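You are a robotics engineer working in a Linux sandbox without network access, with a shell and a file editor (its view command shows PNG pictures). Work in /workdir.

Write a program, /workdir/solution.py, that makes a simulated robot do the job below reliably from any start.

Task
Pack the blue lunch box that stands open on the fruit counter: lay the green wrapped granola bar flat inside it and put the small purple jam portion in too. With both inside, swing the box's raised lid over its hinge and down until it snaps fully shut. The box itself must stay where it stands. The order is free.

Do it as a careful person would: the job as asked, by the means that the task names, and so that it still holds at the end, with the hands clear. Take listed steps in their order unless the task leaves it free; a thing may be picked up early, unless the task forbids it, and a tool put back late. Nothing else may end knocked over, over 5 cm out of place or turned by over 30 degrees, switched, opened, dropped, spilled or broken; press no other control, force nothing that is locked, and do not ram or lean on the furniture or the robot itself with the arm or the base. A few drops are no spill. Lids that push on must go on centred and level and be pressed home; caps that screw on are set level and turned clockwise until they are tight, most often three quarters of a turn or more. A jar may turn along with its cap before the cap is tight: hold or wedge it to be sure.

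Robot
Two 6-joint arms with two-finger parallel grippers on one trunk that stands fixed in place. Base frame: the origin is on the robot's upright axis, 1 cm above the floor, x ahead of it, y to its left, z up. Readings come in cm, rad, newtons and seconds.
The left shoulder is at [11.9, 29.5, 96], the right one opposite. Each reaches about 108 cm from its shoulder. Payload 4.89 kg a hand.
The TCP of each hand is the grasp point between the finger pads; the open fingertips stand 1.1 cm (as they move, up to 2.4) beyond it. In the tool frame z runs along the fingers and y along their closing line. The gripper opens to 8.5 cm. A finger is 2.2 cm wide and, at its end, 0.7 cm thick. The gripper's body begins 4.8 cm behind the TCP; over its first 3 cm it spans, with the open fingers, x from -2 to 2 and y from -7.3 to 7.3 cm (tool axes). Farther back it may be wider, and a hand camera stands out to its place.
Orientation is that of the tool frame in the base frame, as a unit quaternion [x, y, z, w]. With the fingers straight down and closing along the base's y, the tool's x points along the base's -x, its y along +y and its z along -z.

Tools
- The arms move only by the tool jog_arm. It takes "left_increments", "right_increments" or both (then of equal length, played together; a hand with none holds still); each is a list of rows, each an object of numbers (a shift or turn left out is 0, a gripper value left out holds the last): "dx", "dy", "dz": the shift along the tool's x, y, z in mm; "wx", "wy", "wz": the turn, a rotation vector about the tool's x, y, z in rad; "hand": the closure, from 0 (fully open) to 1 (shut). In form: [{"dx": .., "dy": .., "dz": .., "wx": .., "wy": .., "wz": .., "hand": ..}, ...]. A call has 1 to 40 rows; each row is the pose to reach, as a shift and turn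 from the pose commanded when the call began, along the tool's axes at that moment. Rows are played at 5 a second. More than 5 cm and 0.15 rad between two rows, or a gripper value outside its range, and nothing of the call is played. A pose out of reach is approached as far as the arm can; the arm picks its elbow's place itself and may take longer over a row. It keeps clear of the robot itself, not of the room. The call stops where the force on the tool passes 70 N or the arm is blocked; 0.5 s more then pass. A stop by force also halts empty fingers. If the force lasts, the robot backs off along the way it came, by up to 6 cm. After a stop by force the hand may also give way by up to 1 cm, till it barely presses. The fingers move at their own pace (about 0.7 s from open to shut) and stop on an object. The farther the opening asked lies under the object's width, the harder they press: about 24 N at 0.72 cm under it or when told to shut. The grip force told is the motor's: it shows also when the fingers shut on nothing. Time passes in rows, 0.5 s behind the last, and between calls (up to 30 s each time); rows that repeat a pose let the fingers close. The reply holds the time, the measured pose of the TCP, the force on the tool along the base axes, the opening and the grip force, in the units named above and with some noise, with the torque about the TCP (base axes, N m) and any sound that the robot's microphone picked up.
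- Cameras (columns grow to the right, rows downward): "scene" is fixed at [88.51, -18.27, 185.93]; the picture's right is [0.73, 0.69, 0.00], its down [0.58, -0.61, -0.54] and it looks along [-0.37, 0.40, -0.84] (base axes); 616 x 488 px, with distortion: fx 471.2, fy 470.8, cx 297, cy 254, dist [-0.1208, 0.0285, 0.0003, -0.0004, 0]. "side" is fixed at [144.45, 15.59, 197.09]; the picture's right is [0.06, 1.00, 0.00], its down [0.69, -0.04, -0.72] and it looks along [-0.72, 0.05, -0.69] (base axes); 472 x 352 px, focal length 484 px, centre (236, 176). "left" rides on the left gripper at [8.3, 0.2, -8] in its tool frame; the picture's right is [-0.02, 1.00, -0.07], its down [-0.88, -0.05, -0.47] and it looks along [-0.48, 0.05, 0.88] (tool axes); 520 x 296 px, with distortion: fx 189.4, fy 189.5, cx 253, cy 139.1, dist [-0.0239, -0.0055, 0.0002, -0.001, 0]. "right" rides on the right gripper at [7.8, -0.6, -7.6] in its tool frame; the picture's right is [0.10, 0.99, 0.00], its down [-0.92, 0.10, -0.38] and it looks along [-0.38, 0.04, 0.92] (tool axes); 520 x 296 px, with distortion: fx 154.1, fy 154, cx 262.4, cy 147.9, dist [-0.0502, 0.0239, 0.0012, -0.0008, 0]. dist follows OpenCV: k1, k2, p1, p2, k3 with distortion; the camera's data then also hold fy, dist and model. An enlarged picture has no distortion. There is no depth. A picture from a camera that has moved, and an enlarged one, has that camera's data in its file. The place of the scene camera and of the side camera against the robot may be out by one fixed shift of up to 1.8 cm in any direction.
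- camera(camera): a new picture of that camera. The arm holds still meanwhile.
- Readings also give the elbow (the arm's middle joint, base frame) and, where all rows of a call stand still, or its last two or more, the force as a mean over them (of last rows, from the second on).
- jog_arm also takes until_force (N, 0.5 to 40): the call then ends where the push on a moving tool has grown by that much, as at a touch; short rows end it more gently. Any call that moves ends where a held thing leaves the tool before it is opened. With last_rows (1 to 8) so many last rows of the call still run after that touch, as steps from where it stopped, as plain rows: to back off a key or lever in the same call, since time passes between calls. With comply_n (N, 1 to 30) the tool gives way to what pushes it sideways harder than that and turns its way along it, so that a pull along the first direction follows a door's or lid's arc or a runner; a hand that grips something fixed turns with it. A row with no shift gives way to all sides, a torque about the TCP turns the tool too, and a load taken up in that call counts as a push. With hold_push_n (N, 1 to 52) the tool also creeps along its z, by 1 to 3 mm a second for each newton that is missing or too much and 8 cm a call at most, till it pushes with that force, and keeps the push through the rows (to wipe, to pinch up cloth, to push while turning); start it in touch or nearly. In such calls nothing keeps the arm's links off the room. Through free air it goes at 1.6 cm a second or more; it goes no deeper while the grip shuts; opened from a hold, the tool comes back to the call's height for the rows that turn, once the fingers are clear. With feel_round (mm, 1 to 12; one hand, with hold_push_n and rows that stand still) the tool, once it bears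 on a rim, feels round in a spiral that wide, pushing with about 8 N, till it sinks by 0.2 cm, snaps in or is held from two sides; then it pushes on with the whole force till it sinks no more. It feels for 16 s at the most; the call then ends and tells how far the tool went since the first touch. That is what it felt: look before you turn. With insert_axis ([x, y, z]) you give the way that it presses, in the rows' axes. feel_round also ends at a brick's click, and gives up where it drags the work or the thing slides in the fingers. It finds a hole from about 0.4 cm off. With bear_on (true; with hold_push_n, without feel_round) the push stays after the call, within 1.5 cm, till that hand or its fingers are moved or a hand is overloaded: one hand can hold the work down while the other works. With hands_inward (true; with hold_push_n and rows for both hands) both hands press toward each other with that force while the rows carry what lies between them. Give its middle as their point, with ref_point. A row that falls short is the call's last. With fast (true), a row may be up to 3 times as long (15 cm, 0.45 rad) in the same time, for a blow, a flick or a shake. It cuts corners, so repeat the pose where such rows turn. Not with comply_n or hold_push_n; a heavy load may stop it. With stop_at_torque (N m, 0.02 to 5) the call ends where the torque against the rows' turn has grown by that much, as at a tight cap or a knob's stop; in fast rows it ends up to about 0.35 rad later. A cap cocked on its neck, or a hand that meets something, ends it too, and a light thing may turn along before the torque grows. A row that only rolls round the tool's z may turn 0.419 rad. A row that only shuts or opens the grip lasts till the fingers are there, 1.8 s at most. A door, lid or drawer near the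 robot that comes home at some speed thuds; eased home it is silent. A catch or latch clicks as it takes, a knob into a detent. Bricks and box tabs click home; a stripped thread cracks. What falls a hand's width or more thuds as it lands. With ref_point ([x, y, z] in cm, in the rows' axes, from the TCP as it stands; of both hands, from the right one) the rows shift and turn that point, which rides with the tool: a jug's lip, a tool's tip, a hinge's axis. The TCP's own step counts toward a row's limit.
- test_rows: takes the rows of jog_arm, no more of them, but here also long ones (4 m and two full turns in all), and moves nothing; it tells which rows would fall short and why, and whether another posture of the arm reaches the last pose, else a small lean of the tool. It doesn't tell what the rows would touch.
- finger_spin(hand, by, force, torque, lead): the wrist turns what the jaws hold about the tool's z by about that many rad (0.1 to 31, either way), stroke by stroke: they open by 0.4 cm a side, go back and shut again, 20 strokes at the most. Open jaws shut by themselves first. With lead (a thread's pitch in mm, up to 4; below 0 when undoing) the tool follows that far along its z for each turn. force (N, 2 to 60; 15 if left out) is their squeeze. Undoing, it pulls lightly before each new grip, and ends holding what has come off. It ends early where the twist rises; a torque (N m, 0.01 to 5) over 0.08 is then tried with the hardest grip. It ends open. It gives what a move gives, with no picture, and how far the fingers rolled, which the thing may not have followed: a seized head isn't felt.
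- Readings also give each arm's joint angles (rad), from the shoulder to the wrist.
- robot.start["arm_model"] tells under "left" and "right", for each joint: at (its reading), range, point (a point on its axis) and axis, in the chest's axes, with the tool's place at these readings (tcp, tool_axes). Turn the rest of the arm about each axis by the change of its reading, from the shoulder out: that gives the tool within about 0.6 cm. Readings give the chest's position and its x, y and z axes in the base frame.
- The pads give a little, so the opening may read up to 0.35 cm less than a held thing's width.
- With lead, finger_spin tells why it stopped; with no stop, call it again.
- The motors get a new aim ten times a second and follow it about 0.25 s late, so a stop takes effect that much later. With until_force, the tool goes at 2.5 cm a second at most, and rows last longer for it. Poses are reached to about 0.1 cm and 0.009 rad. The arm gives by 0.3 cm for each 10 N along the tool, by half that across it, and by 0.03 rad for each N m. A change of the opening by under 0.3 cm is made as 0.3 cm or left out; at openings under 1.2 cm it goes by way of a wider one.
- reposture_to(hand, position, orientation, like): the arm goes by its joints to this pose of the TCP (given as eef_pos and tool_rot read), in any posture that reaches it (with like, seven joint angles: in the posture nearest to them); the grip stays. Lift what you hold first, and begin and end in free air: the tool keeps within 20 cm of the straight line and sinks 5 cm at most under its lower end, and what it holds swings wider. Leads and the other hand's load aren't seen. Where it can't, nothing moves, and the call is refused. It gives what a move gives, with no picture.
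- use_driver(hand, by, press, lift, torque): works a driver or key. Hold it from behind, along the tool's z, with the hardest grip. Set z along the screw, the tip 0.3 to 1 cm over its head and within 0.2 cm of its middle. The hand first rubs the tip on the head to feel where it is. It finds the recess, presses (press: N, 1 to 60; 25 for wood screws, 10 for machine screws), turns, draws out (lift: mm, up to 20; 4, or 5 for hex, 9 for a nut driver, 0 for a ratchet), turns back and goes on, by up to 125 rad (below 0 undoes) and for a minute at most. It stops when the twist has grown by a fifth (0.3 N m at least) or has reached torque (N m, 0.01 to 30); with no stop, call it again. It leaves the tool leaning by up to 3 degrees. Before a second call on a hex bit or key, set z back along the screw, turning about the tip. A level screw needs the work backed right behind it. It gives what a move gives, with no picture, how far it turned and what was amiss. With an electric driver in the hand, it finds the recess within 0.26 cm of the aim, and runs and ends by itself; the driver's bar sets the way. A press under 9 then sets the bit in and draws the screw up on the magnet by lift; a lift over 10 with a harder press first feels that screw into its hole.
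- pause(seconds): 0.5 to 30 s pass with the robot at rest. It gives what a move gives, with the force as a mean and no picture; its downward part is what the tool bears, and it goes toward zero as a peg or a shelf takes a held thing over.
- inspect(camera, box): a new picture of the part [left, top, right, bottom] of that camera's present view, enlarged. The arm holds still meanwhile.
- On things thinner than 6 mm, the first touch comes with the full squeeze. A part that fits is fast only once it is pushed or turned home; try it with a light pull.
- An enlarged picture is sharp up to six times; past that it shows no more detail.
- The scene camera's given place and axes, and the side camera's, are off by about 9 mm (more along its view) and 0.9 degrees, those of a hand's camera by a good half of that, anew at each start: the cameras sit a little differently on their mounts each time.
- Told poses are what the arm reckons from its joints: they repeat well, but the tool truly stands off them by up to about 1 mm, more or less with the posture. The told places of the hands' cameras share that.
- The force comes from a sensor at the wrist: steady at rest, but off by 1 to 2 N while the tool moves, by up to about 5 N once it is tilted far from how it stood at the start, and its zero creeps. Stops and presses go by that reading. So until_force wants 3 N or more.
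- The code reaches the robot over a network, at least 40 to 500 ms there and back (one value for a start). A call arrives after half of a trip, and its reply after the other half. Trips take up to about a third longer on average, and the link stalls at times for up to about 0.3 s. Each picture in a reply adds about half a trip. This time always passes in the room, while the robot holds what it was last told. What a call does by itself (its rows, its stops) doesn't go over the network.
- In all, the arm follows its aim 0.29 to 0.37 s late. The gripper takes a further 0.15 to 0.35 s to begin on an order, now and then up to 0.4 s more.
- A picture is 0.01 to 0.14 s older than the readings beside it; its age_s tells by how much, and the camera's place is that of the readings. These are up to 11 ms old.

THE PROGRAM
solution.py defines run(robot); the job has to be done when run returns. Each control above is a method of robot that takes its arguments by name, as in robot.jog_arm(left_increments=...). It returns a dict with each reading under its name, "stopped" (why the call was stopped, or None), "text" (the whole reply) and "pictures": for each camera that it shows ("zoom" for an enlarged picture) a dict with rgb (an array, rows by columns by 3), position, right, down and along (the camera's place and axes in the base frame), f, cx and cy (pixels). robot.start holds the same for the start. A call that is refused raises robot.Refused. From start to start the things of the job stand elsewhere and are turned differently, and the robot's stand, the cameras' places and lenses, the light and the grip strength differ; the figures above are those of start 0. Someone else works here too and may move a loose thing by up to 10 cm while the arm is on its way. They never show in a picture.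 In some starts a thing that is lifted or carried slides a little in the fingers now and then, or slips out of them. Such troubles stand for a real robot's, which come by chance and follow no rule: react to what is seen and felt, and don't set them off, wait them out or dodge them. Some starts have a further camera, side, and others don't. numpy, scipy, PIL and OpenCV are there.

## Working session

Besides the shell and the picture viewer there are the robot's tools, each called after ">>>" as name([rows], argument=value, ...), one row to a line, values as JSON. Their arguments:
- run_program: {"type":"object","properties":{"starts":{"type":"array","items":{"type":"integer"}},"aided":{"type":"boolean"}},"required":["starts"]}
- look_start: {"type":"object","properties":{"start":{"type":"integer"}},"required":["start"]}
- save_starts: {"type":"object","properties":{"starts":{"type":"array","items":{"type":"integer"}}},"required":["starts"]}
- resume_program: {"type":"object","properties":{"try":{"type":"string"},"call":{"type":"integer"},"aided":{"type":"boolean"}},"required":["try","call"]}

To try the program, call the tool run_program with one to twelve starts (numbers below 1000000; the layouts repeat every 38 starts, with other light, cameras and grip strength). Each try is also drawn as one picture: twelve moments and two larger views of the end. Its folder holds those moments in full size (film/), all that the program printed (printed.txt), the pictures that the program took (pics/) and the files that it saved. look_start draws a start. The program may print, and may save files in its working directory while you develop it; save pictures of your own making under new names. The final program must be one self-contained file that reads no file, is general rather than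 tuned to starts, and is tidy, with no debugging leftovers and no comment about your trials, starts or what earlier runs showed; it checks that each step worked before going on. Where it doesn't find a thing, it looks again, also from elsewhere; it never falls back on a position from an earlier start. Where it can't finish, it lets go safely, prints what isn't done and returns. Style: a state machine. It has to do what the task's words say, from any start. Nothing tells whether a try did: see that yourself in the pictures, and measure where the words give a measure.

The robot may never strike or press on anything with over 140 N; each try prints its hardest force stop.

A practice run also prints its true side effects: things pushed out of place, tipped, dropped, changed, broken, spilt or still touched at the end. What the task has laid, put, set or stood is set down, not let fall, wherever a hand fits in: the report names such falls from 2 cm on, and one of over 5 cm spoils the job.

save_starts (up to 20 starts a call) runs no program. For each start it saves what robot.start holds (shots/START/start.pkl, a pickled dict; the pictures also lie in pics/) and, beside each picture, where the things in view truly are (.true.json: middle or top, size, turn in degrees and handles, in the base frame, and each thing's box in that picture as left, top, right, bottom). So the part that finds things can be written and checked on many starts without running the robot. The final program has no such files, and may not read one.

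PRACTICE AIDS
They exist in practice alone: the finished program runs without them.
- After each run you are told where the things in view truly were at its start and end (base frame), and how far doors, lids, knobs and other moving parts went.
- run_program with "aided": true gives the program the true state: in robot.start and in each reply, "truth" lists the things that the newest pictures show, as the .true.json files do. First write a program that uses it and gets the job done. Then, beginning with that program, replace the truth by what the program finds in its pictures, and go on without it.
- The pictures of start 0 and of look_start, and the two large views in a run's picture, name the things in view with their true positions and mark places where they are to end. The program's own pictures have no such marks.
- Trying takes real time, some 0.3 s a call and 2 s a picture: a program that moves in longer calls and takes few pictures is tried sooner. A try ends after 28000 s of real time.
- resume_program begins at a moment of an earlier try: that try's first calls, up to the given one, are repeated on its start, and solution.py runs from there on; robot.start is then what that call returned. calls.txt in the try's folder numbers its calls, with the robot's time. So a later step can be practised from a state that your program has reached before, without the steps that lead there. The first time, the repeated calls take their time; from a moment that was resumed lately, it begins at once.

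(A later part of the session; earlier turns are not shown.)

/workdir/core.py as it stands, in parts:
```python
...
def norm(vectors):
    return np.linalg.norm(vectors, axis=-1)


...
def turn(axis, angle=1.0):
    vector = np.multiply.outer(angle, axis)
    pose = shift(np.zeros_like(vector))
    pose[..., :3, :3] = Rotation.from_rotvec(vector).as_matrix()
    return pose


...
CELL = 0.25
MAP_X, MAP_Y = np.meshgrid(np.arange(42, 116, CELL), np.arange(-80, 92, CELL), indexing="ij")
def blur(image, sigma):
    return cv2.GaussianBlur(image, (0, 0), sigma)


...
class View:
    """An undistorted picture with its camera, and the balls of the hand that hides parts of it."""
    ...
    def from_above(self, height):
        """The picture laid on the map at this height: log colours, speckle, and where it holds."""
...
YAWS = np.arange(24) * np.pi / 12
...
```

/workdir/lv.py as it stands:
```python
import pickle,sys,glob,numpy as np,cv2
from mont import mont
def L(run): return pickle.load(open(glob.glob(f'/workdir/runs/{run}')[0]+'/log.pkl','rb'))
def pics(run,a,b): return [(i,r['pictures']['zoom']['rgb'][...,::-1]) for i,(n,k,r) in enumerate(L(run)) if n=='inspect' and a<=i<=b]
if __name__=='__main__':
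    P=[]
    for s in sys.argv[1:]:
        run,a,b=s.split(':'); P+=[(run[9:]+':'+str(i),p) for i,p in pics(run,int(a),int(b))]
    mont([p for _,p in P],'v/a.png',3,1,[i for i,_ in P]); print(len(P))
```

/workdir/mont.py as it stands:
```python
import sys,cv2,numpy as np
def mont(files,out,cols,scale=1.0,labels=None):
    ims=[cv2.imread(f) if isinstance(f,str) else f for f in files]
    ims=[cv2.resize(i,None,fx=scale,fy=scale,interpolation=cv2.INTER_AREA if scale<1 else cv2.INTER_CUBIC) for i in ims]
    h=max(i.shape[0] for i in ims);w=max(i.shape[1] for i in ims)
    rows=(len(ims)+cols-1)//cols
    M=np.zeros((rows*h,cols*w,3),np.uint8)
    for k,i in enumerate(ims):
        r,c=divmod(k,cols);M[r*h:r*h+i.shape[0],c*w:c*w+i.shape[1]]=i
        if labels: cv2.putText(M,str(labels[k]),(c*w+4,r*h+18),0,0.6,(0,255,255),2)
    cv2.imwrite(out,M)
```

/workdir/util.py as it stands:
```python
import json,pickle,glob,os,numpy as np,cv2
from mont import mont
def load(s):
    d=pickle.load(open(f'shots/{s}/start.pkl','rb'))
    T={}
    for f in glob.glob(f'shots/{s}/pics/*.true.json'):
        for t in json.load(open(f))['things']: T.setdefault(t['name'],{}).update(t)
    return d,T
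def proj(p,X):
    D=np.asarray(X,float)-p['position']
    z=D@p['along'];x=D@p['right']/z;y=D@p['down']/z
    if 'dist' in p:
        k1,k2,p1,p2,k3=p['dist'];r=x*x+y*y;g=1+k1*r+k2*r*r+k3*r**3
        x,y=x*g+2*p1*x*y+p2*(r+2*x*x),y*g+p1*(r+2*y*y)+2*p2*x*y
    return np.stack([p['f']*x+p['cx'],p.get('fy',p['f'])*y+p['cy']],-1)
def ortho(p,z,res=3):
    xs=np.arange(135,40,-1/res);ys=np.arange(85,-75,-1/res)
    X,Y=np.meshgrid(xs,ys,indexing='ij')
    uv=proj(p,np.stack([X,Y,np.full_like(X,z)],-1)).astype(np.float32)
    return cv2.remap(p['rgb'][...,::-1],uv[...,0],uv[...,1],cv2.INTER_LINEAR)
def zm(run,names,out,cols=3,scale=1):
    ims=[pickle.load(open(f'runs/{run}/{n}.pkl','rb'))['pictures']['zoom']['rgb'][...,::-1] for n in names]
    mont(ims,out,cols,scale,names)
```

View /workdir/v/a.png

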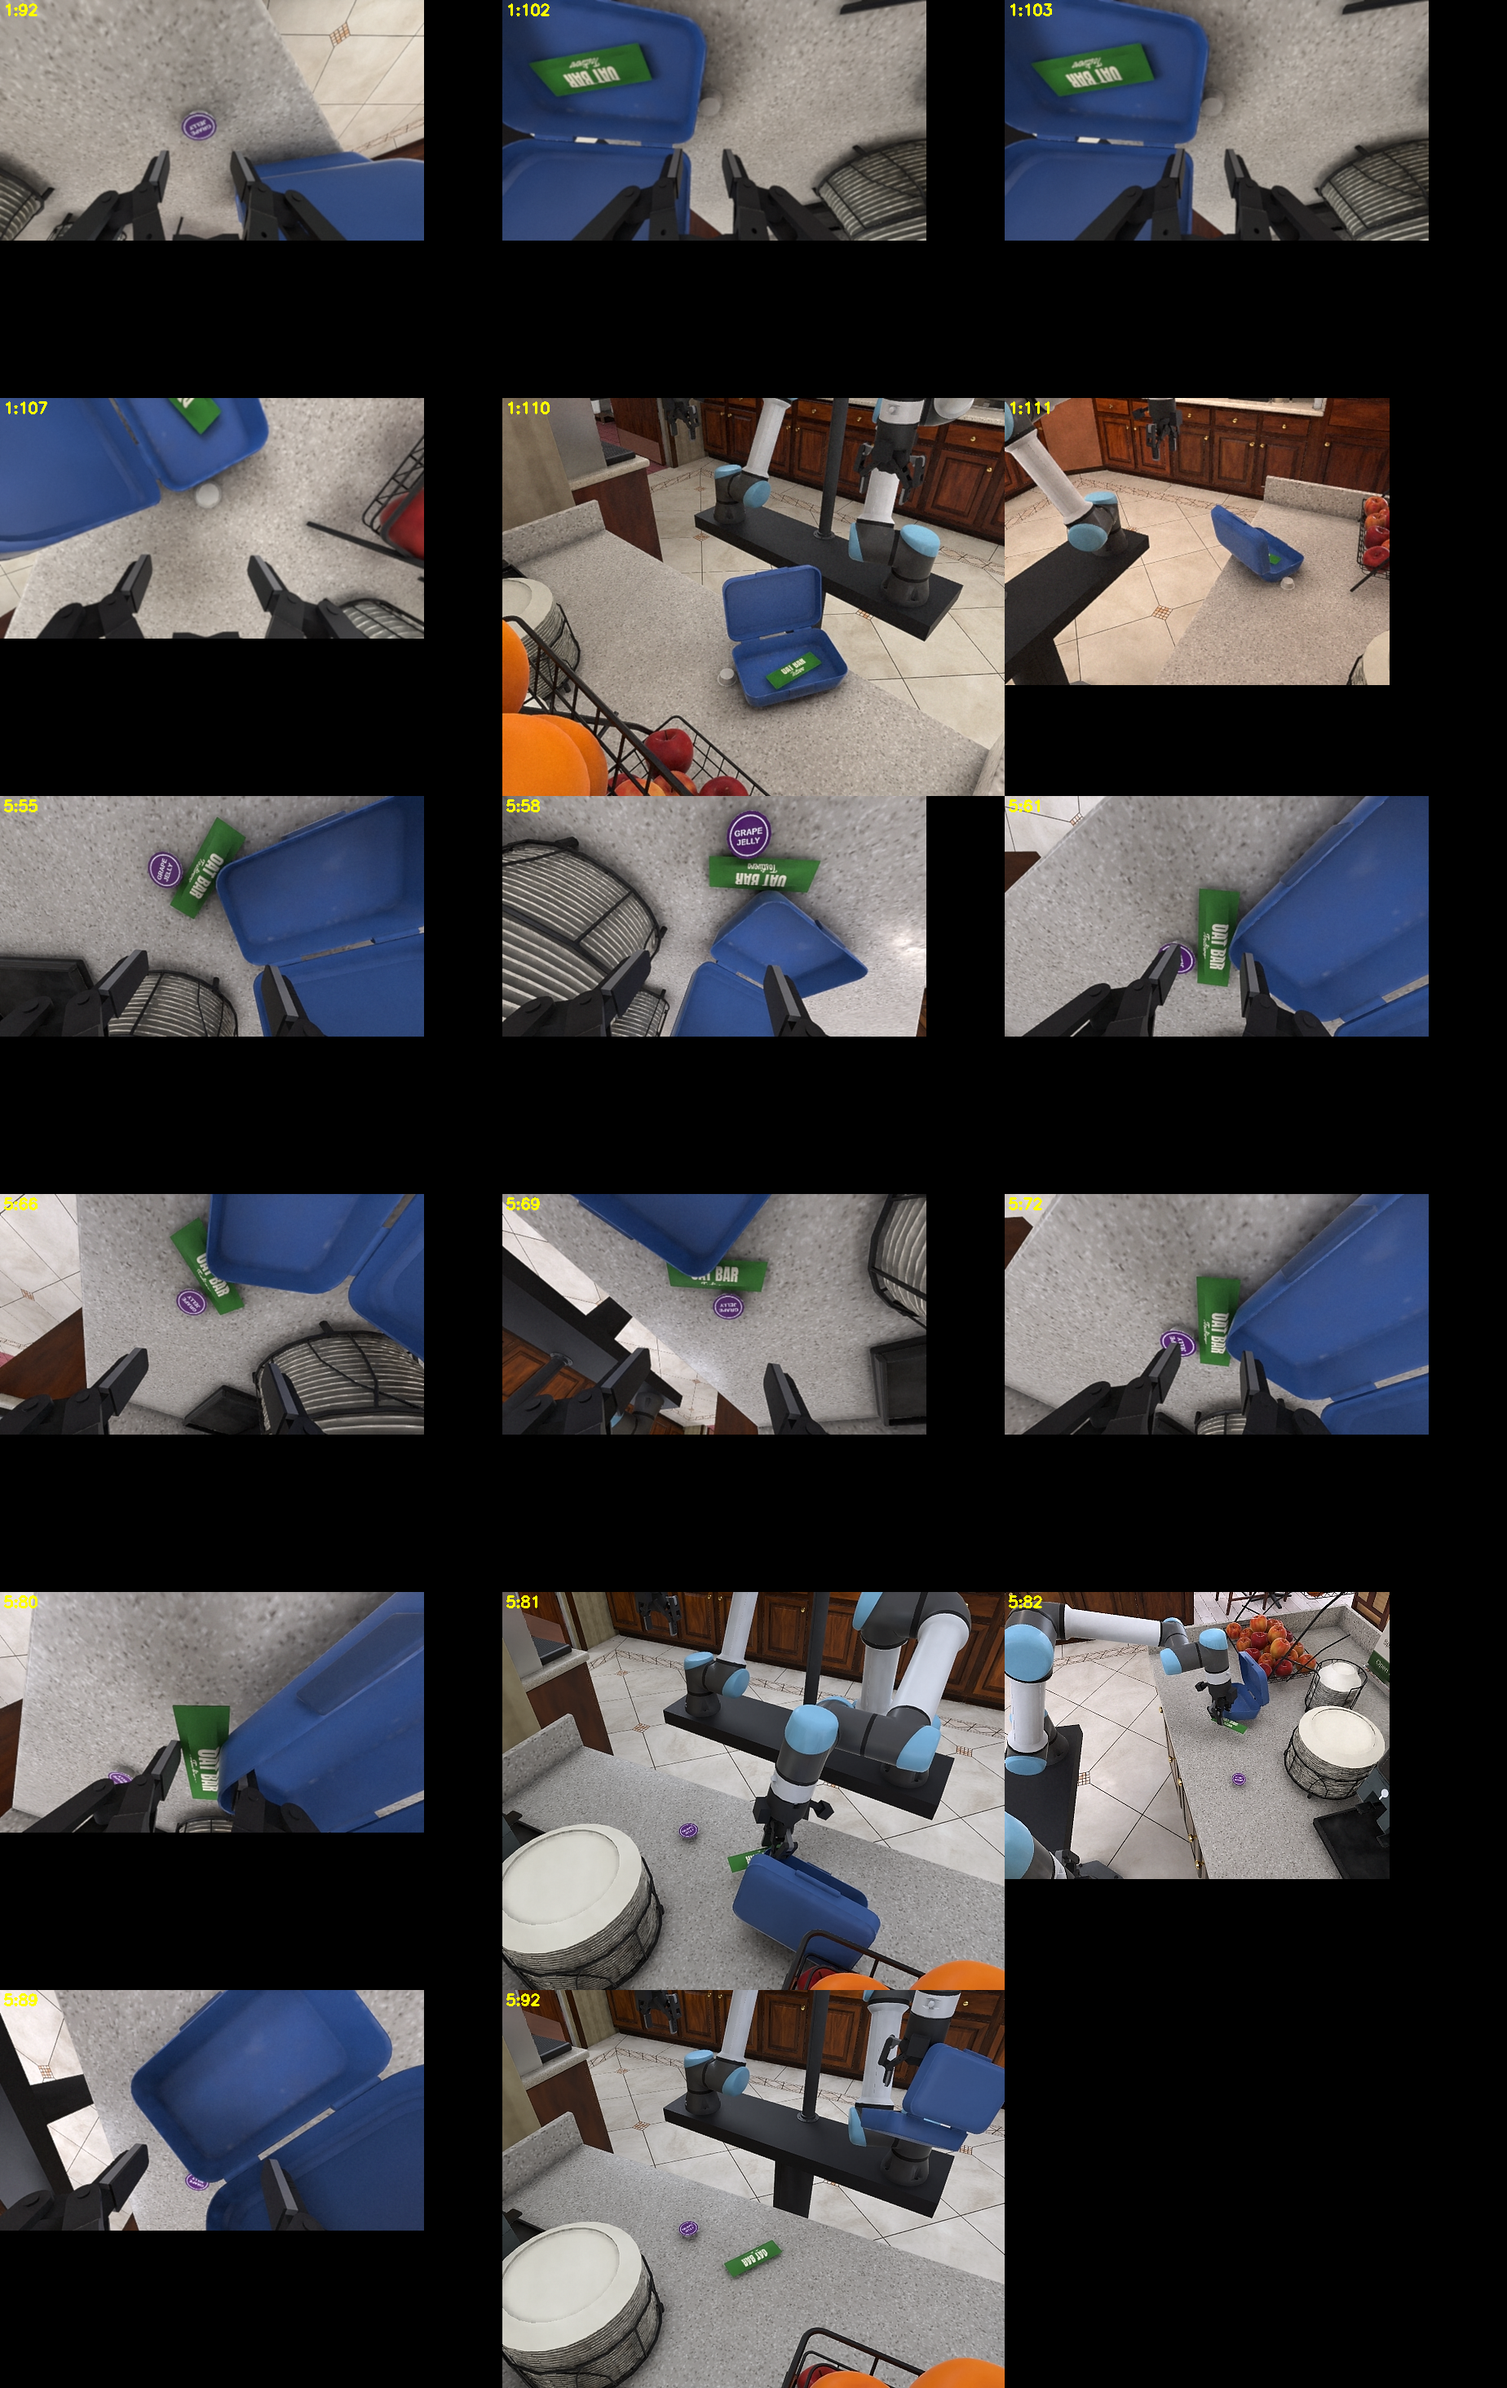

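```bash
cd /workdir && grep -v "box \[" runs/013_start10/log.txt | cut -c1-170 | awk '!/fit 2/ || !(p++%4)' | grep -A26 "DROP gra"; python3 - <<'EOF'
from lv import *
l=L('013_start10')
for i in range(75,84):
    n,kw,r=l[i]
    if n=='jog_arm': print(i,r['left_eef_pos'],r['left_grip_width'],r['left_grasp_force'],(r['stopped'] or '')[:70])
import re
S={1:[],2:[]}
for f in glob.glob('runs/01[0-3]*/log.txt'):
    for m in re.finditer(r'fit ([12]) box.*lid 10[3-6].* share (\S+)',open(f).read().split('SWING')[0]): S[int(m[1])].append(float(m[2]))
for k in S: print(k,len(S[k]),sorted(S[k])[:14])
P=[p for r,a,b in (('013_start7',108,170),) for p in pics(r,a,b)]
print([i for i,_ in P])
EOF
```

```text
   !! DROP gra at -0.4 -> [-6.1 -2.6  3.6] tilt 22
   fit 1 gra [67.81 27.1  99.09] yaw 74.2 tilt 4.6 size [13.15  4.21] share 0.33 | true [69.7, 33.0, 96.4] 71.0 [13.0, 4.2] 22
SET_DOWN t=167 call 76 cpu 12
   call 77 ['stopped in row 29 (left hand): the held thing left the tool; the commanded pose is now the measured one']
   lower 1.41 w 3.53 sq 0.5
   open 5.01 -> 5.0 0.2
LOCATE t=180 call 79 cpu 12
   route left [ 70.9  43.3 105.8] lean 14 roll -42 via [ 70.  39. 103.] [ 70.  41. 104.] risk 0.00
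   route left [ 76.9  46.2 104.8] lean 14 roll -70 via [ 73.  44. 105.] [ 75.  45. 105.] risk 0.00
   fit 2 gra [72.55 40.93 94.33] yaw 49.8 tilt 0.1 size [12.94  4.14] share 1.00 | true [72.4, 40.9, 94.0] 50.0 [13.0, 4.2] 0
CHOOSE t=188 call 85 cpu 12
APPROACH t=188 call 85 cpu 12
   route left [ 74.3  14.5 100.8] lean 0 roll 4 via [ 76.  36. 103.] [ 75.  25. 102.] risk 0.00
   fit 1 jam [74.39 14.48 93.7 ] yaw 143.2 tilt 0.0 size [4.44 4.44] share 1.00 | true [74.3, 14.6, 93.5] -52.0 [4.5, 4.5] 0
GRIP t=195 call 88 cpu 13
   lower -0.62 w 5.92 sq 0.4
   open 3.69 -> 4.24 11.4
CARRY t=210 call 93 cpu 13
   route left [ 68.   43.4 101.2] lean 0 roll -144 via [81. 24. 99.] [ 74.  32. 102.] risk 0.02
   open 5.84 -> 5.92 0.2
   open 3.94 -> 3.93 0.0
   !! DROP jam at 0.8 -> [ -9.1 -14.3   0.7] tilt 180
   open 5.24 -> 5.21 0.1
LOCATE t=224 call 100 cpu 13
   route left [ 70.5  35.5 105.5] lean 14 roll -109 via [ 73.  33. 103.] [ 72.  34. 104.] risk 0.00
   route left [ 36.  40. 124.] lean 0 roll 23 via [ 61.  33. 113.] [ 45.  38. 122.] risk 0.00
   route left [ 68.1  33.8 105.6] lean 14 roll 121 via [ 41.  37. 121.] [ 62.  33. 115.] risk 0.00
77 [69.37, 37.54, 97.03] 3.53 0.5 stopped in row 29 (left hand): the held thing left the tool; the comma
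78 [69.36, 37.53, 96.92] 5.0 0.2 
79 [69.34, 37.53, 101.29] 5.0 0.1 
80 [70.92, 43.33, 105.81] 8.53 0.0 
81 [70.93, 43.32, 105.81] 8.53 0.0 
83 [76.94, 46.29, 104.83] 8.53 0.1 
1 29 [0.04, 0.19, 0.35, 0.39, 0.51, 0.53, 0.54, 0.56, 0.56, 0.56, 0.58, 0.58, 0.58, 0.59]
2 37 [0.51, 0.62, 0.65, 0.65, 0.66, 0.68, 0.72, 0.73, 0.75, 0.8, 0.81, 0.82, 0.82, 0.82]
[110, 113, 114, 117, 121, 124, 127, 130, 135, 138, 141, 144, 147, 150, 153, 158, 161, 164]
```

```bash
cd /workdir && python3 - <<'EOF'
from lv import *
from util import proj
ims=[];lab=[]
for run,a,pos in (('013_start7',108,[88.8,1.1,94.6]),('013_start10',100,[79.4,25.8,93.5]),('013_start1',104,[78.7,33.3,95.0]),('013_start5',140,[75.5,11.8,95.1])):
    k=0
    for i,(n,kw,r) in enumerate(L(run)):
        if n=='inspect' and i>=a and kw['camera'] in('left','right'):
            p=r['pictures']['zoom'];u,v=proj(p,pos).astype(int);h,w=p['rgb'].shape[:2]
            if 40<u<w-40 and 40<v<h-40 and k<6: ims.append(cv2.resize(p['rgb'][v-40:v+40,u-40:u+40,::-1],None,fx=2.5,fy=2.5));lab.append(run[9:]+':'+str(i));k+=1
    while k<6: ims.append(ims[-1]*0);lab.append('');k+=1
mont(ims,'v/a.png',6,1,lab)
EOF
```

```text
(no output)
```

View /workdir/v/a.png

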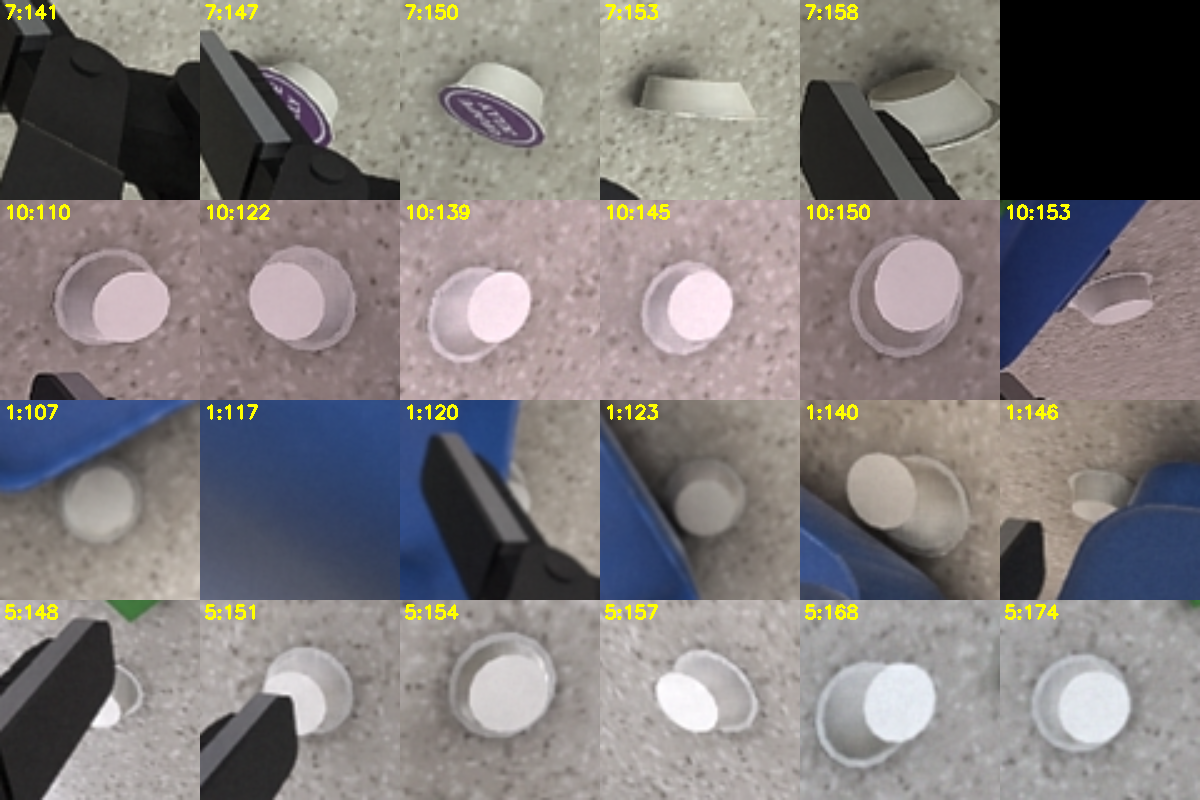

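```bash
cd /workdir && cat > slide.py <<'EOF'
from lv import *
from scipy.spatial.transform import Rotation as Ro
import sys
for d in sorted(sum([glob.glob('runs/'+a) for a in sys.argv[1:]],[])):
    l=L(d[5:]);last=None;out=[]
    for i,(n,kw,r) in enumerate(l):
        if n=='jog_arm': last=r
        if n=='inspect' and kw['camera'] in('left','right') and last[kw['camera']+'_grasp_force']>3 and last[kw['camera']+'_grip_width']>1:
            a=kw['camera'];R=Ro.from_quat(last[a+'_tool_rot']).as_matrix();tip=np.array(last[a+'_eef_pos'])+2.27*R[:,2]
            low=tip[2]-1.1*abs(R[2,0])
            for t in r['truth']:
                if t['name'] in('granola bar','jam portion') and np.linalg.norm(np.array(t['centre'])-tip)<4.5:
                    out.append('%s x%.1f foot%.2f t%d'%(t['name'][0],((np.array(t['centre'])-tip)@R)[0],t['foot_top_z'][0]-low,t['tilt']))
    print(d[5:],' | '.join(out))
EOF
python3 slide.py '01[0-3]*'; python3 - <<'EOF'
from util import *
o=[]
for s in range(38):
    A={}
    for f in glob.glob(f'shots/{s}/pics/*.true.json'):
        for t in json.load(open(f))['things']:
            if t['name']=='lunch box': A[len(t['size'])]=t['size']
    if 3 in A: o.append((A[3][0],A[3][2],round(A[3][2]/A[3][0]*20.9,2)))
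print(sorted(o))
EOF
```

```text
010_start0 g x-0.0 foot-0.16 t0 | j x0.1 foot-0.09 t0
010_start4 
011_start18 g x-0.0 foot-0.24 t0 | j x0.1 foot-0.12 t0
011_start24 g x-0.1 foot-0.15 t0 | j x0.1 foot-0.12 t1
011_start3 g x0.1 foot-0.19 t0 | j x0.1 foot-0.08 t0
011_start35 g x-0.1 foot-0.18 t0 | j x0.1 foot-0.16 t0
011_start36 g x0.2 foot-0.62 t1 | g x0.1 foot-0.61 t0 | j x0.1 foot-0.09 t0
011_start4 g x0.1 foot-0.16 t1 | j x0.0 foot-0.10 t0
012_start3 g x-1.9 foot-0.24 t0 | j x0.1 foot-0.34 t5
012_start41 g x0.2 foot-0.70 t1 | g x0.2 foot-0.72 t1 | j x0.2 foot-0.13 t1
013_start1 g x0.0 foot0.05 t9
013_start10 g x-0.0 foot-0.38 t0
013_start12 g x0.1 foot-0.11 t0 | g x0.2 foot0.13 t14
013_start5 g x-1.9 foot-0.85 t2 | g x-0.1 foot-0.18 t0
013_start6 j x0.2 foot-0.19 t0
013_start7 g x-0.0 foot-0.18 t0
[(19.4, 4.0, 4.31), (20.3, 4.1, 4.22), (20.5, 4.2, 4.28), (20.8, 4.3, 4.32), (20.8, 4.3, 4.32), (20.8, 4.3, 4.32), (21.3, 4.4, 4.32), (21.3, 4.4, 4.32)]
```

```bash
cd /workdir && cat > tmp2.py <<'EOF'
from lv import *
from core import *
import time
def cup(view,height,radius):
    image,_,seen=view.from_above(height)
    grey=blur(image.min(-1),0.6)
    def ring(r):
        return np.array([cv2.warpAffine(grey,np.float32([[1,0,x],[0,1,y]]),grey.shape[::-1]) for x,y in turn(Z,YAWS)[:,:2,0]*r/CELL])
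    inner,outer=ring(radius-0.35),ring(radius+0.35)
    score=np.clip((inner-outer)/0.12,-1,1).mean(0)-np.abs(inner-grey).mean(0)/0.15
    return score*(seen&(np.ptp(image,axis=-1)<0.4))
U={'013_start10':(100,[79.4,25.8]),'013_start1':(102,[78.7,33.3]),'013_start5':(140,[75.5,11.8])}
FP=[]
for d in sorted(glob.glob('runs/01[1-3]*')):
    l=L(d[5:]);lev=[t['foot_top_z'][0] for t in l[0][2]['truth'] if 'foot_top_z' in t][0]+.15;tp=[]
    for i,(n,kw,r) in enumerate(l):
        if n=='inspect' and kw['camera'] in('left','right'):
            v=View(r['pictures']['zoom']);s=cup(v,lev+1.7,1.5)
            if d[5:] in U and i>=U[d[5:]][0]:
                c=U[d[5:]][1];near=np.hypot(MAP_X-c[0],MAP_Y-c[1])<3
                if (s*near).max()>0.1: tp.append((i,round(float((s*near).max()),2),[round(float((cup(v,lev+1.7,q)*near).max()),2) for q in (1.3,1.4,1.6)]))
                s=s*~near
            k=np.unravel_index(s.argmax(),s.shape);FP.append((round(float(s.max()),2),d[5:],i,float(MAP_X[k]),float(MAP_Y[k])))
    if tp: print(d,tp)
print(len(FP),sorted(FP)[::-1][:8])
EOF
time python3 tmp2.py
```

```text
runs/013_start1 [(102, 0.37, [0.56, 0.48, 0.09]), (103, 0.36, [0.55, 0.46, 0.08]), (107, 0.63, [0.63, 0.62, 0.54]), (120, 0.2, [0.17, 0.13, 0.23]), (123, 0.63, [0.77, 0.69, 0.46]), (140, 0.58, [0.8, 0.72, 0.33]), (151, 0.45, [0.63, 0.6, 0.26]), (154, 0.17, [0.21, 0.25, 0.12])]
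runs/013_start10 [(103, 0.84, [0.84, 0.86, 0.75]), (110, 0.93, [0.97, 0.96, 0.81]), (116, 0.68, [0.67, 0.7, 0.6]), (122, 0.92, [0.97, 0.96, 0.79]), (133, 0.86, [0.94, 0.94, 0.66]), (139, 0.84, [0.96, 0.93, 0.68]), (145, 0.83, [0.96, 0.93, 0.62]), (150, 0.92, [0.97, 0.96, 0.83]), (156, 0.93, [0.97, 0.98, 0.84])]
runs/013_start5 [(148, 0.2, [0.17, 0.18, 0.18]), (154, 0.9, [0.92, 0.92, 0.83]), (157, 0.88, [0.97, 0.95, 0.73]), (168, 0.91, [0.97, 0.96, 0.74]), (174, 0.92, [0.97, 0.97, 0.82]), (177, 0.9, [0.95, 0.95, 0.82])]
408 [(0.9, '013_start10', 98, 79.25, 25.25), (0.89, '013_start10', 99, 79.25, 25.25), (0.87, '013_start5', 133, 75.0, 11.75), (0.86, '013_start5', 138, 75.25, 12.75), (0.81, '013_start5', 134, 75.0, 11.75), (0.79, '011_start24', 70, 111.25, 47.25), (0.73, '012_start3', 27, 62.0, 82.75), (0.73, '011_start35', 93, 104.25, 45.25)]
real	1m4.022s
user	1m5.380s
sys	0m12.578s
```

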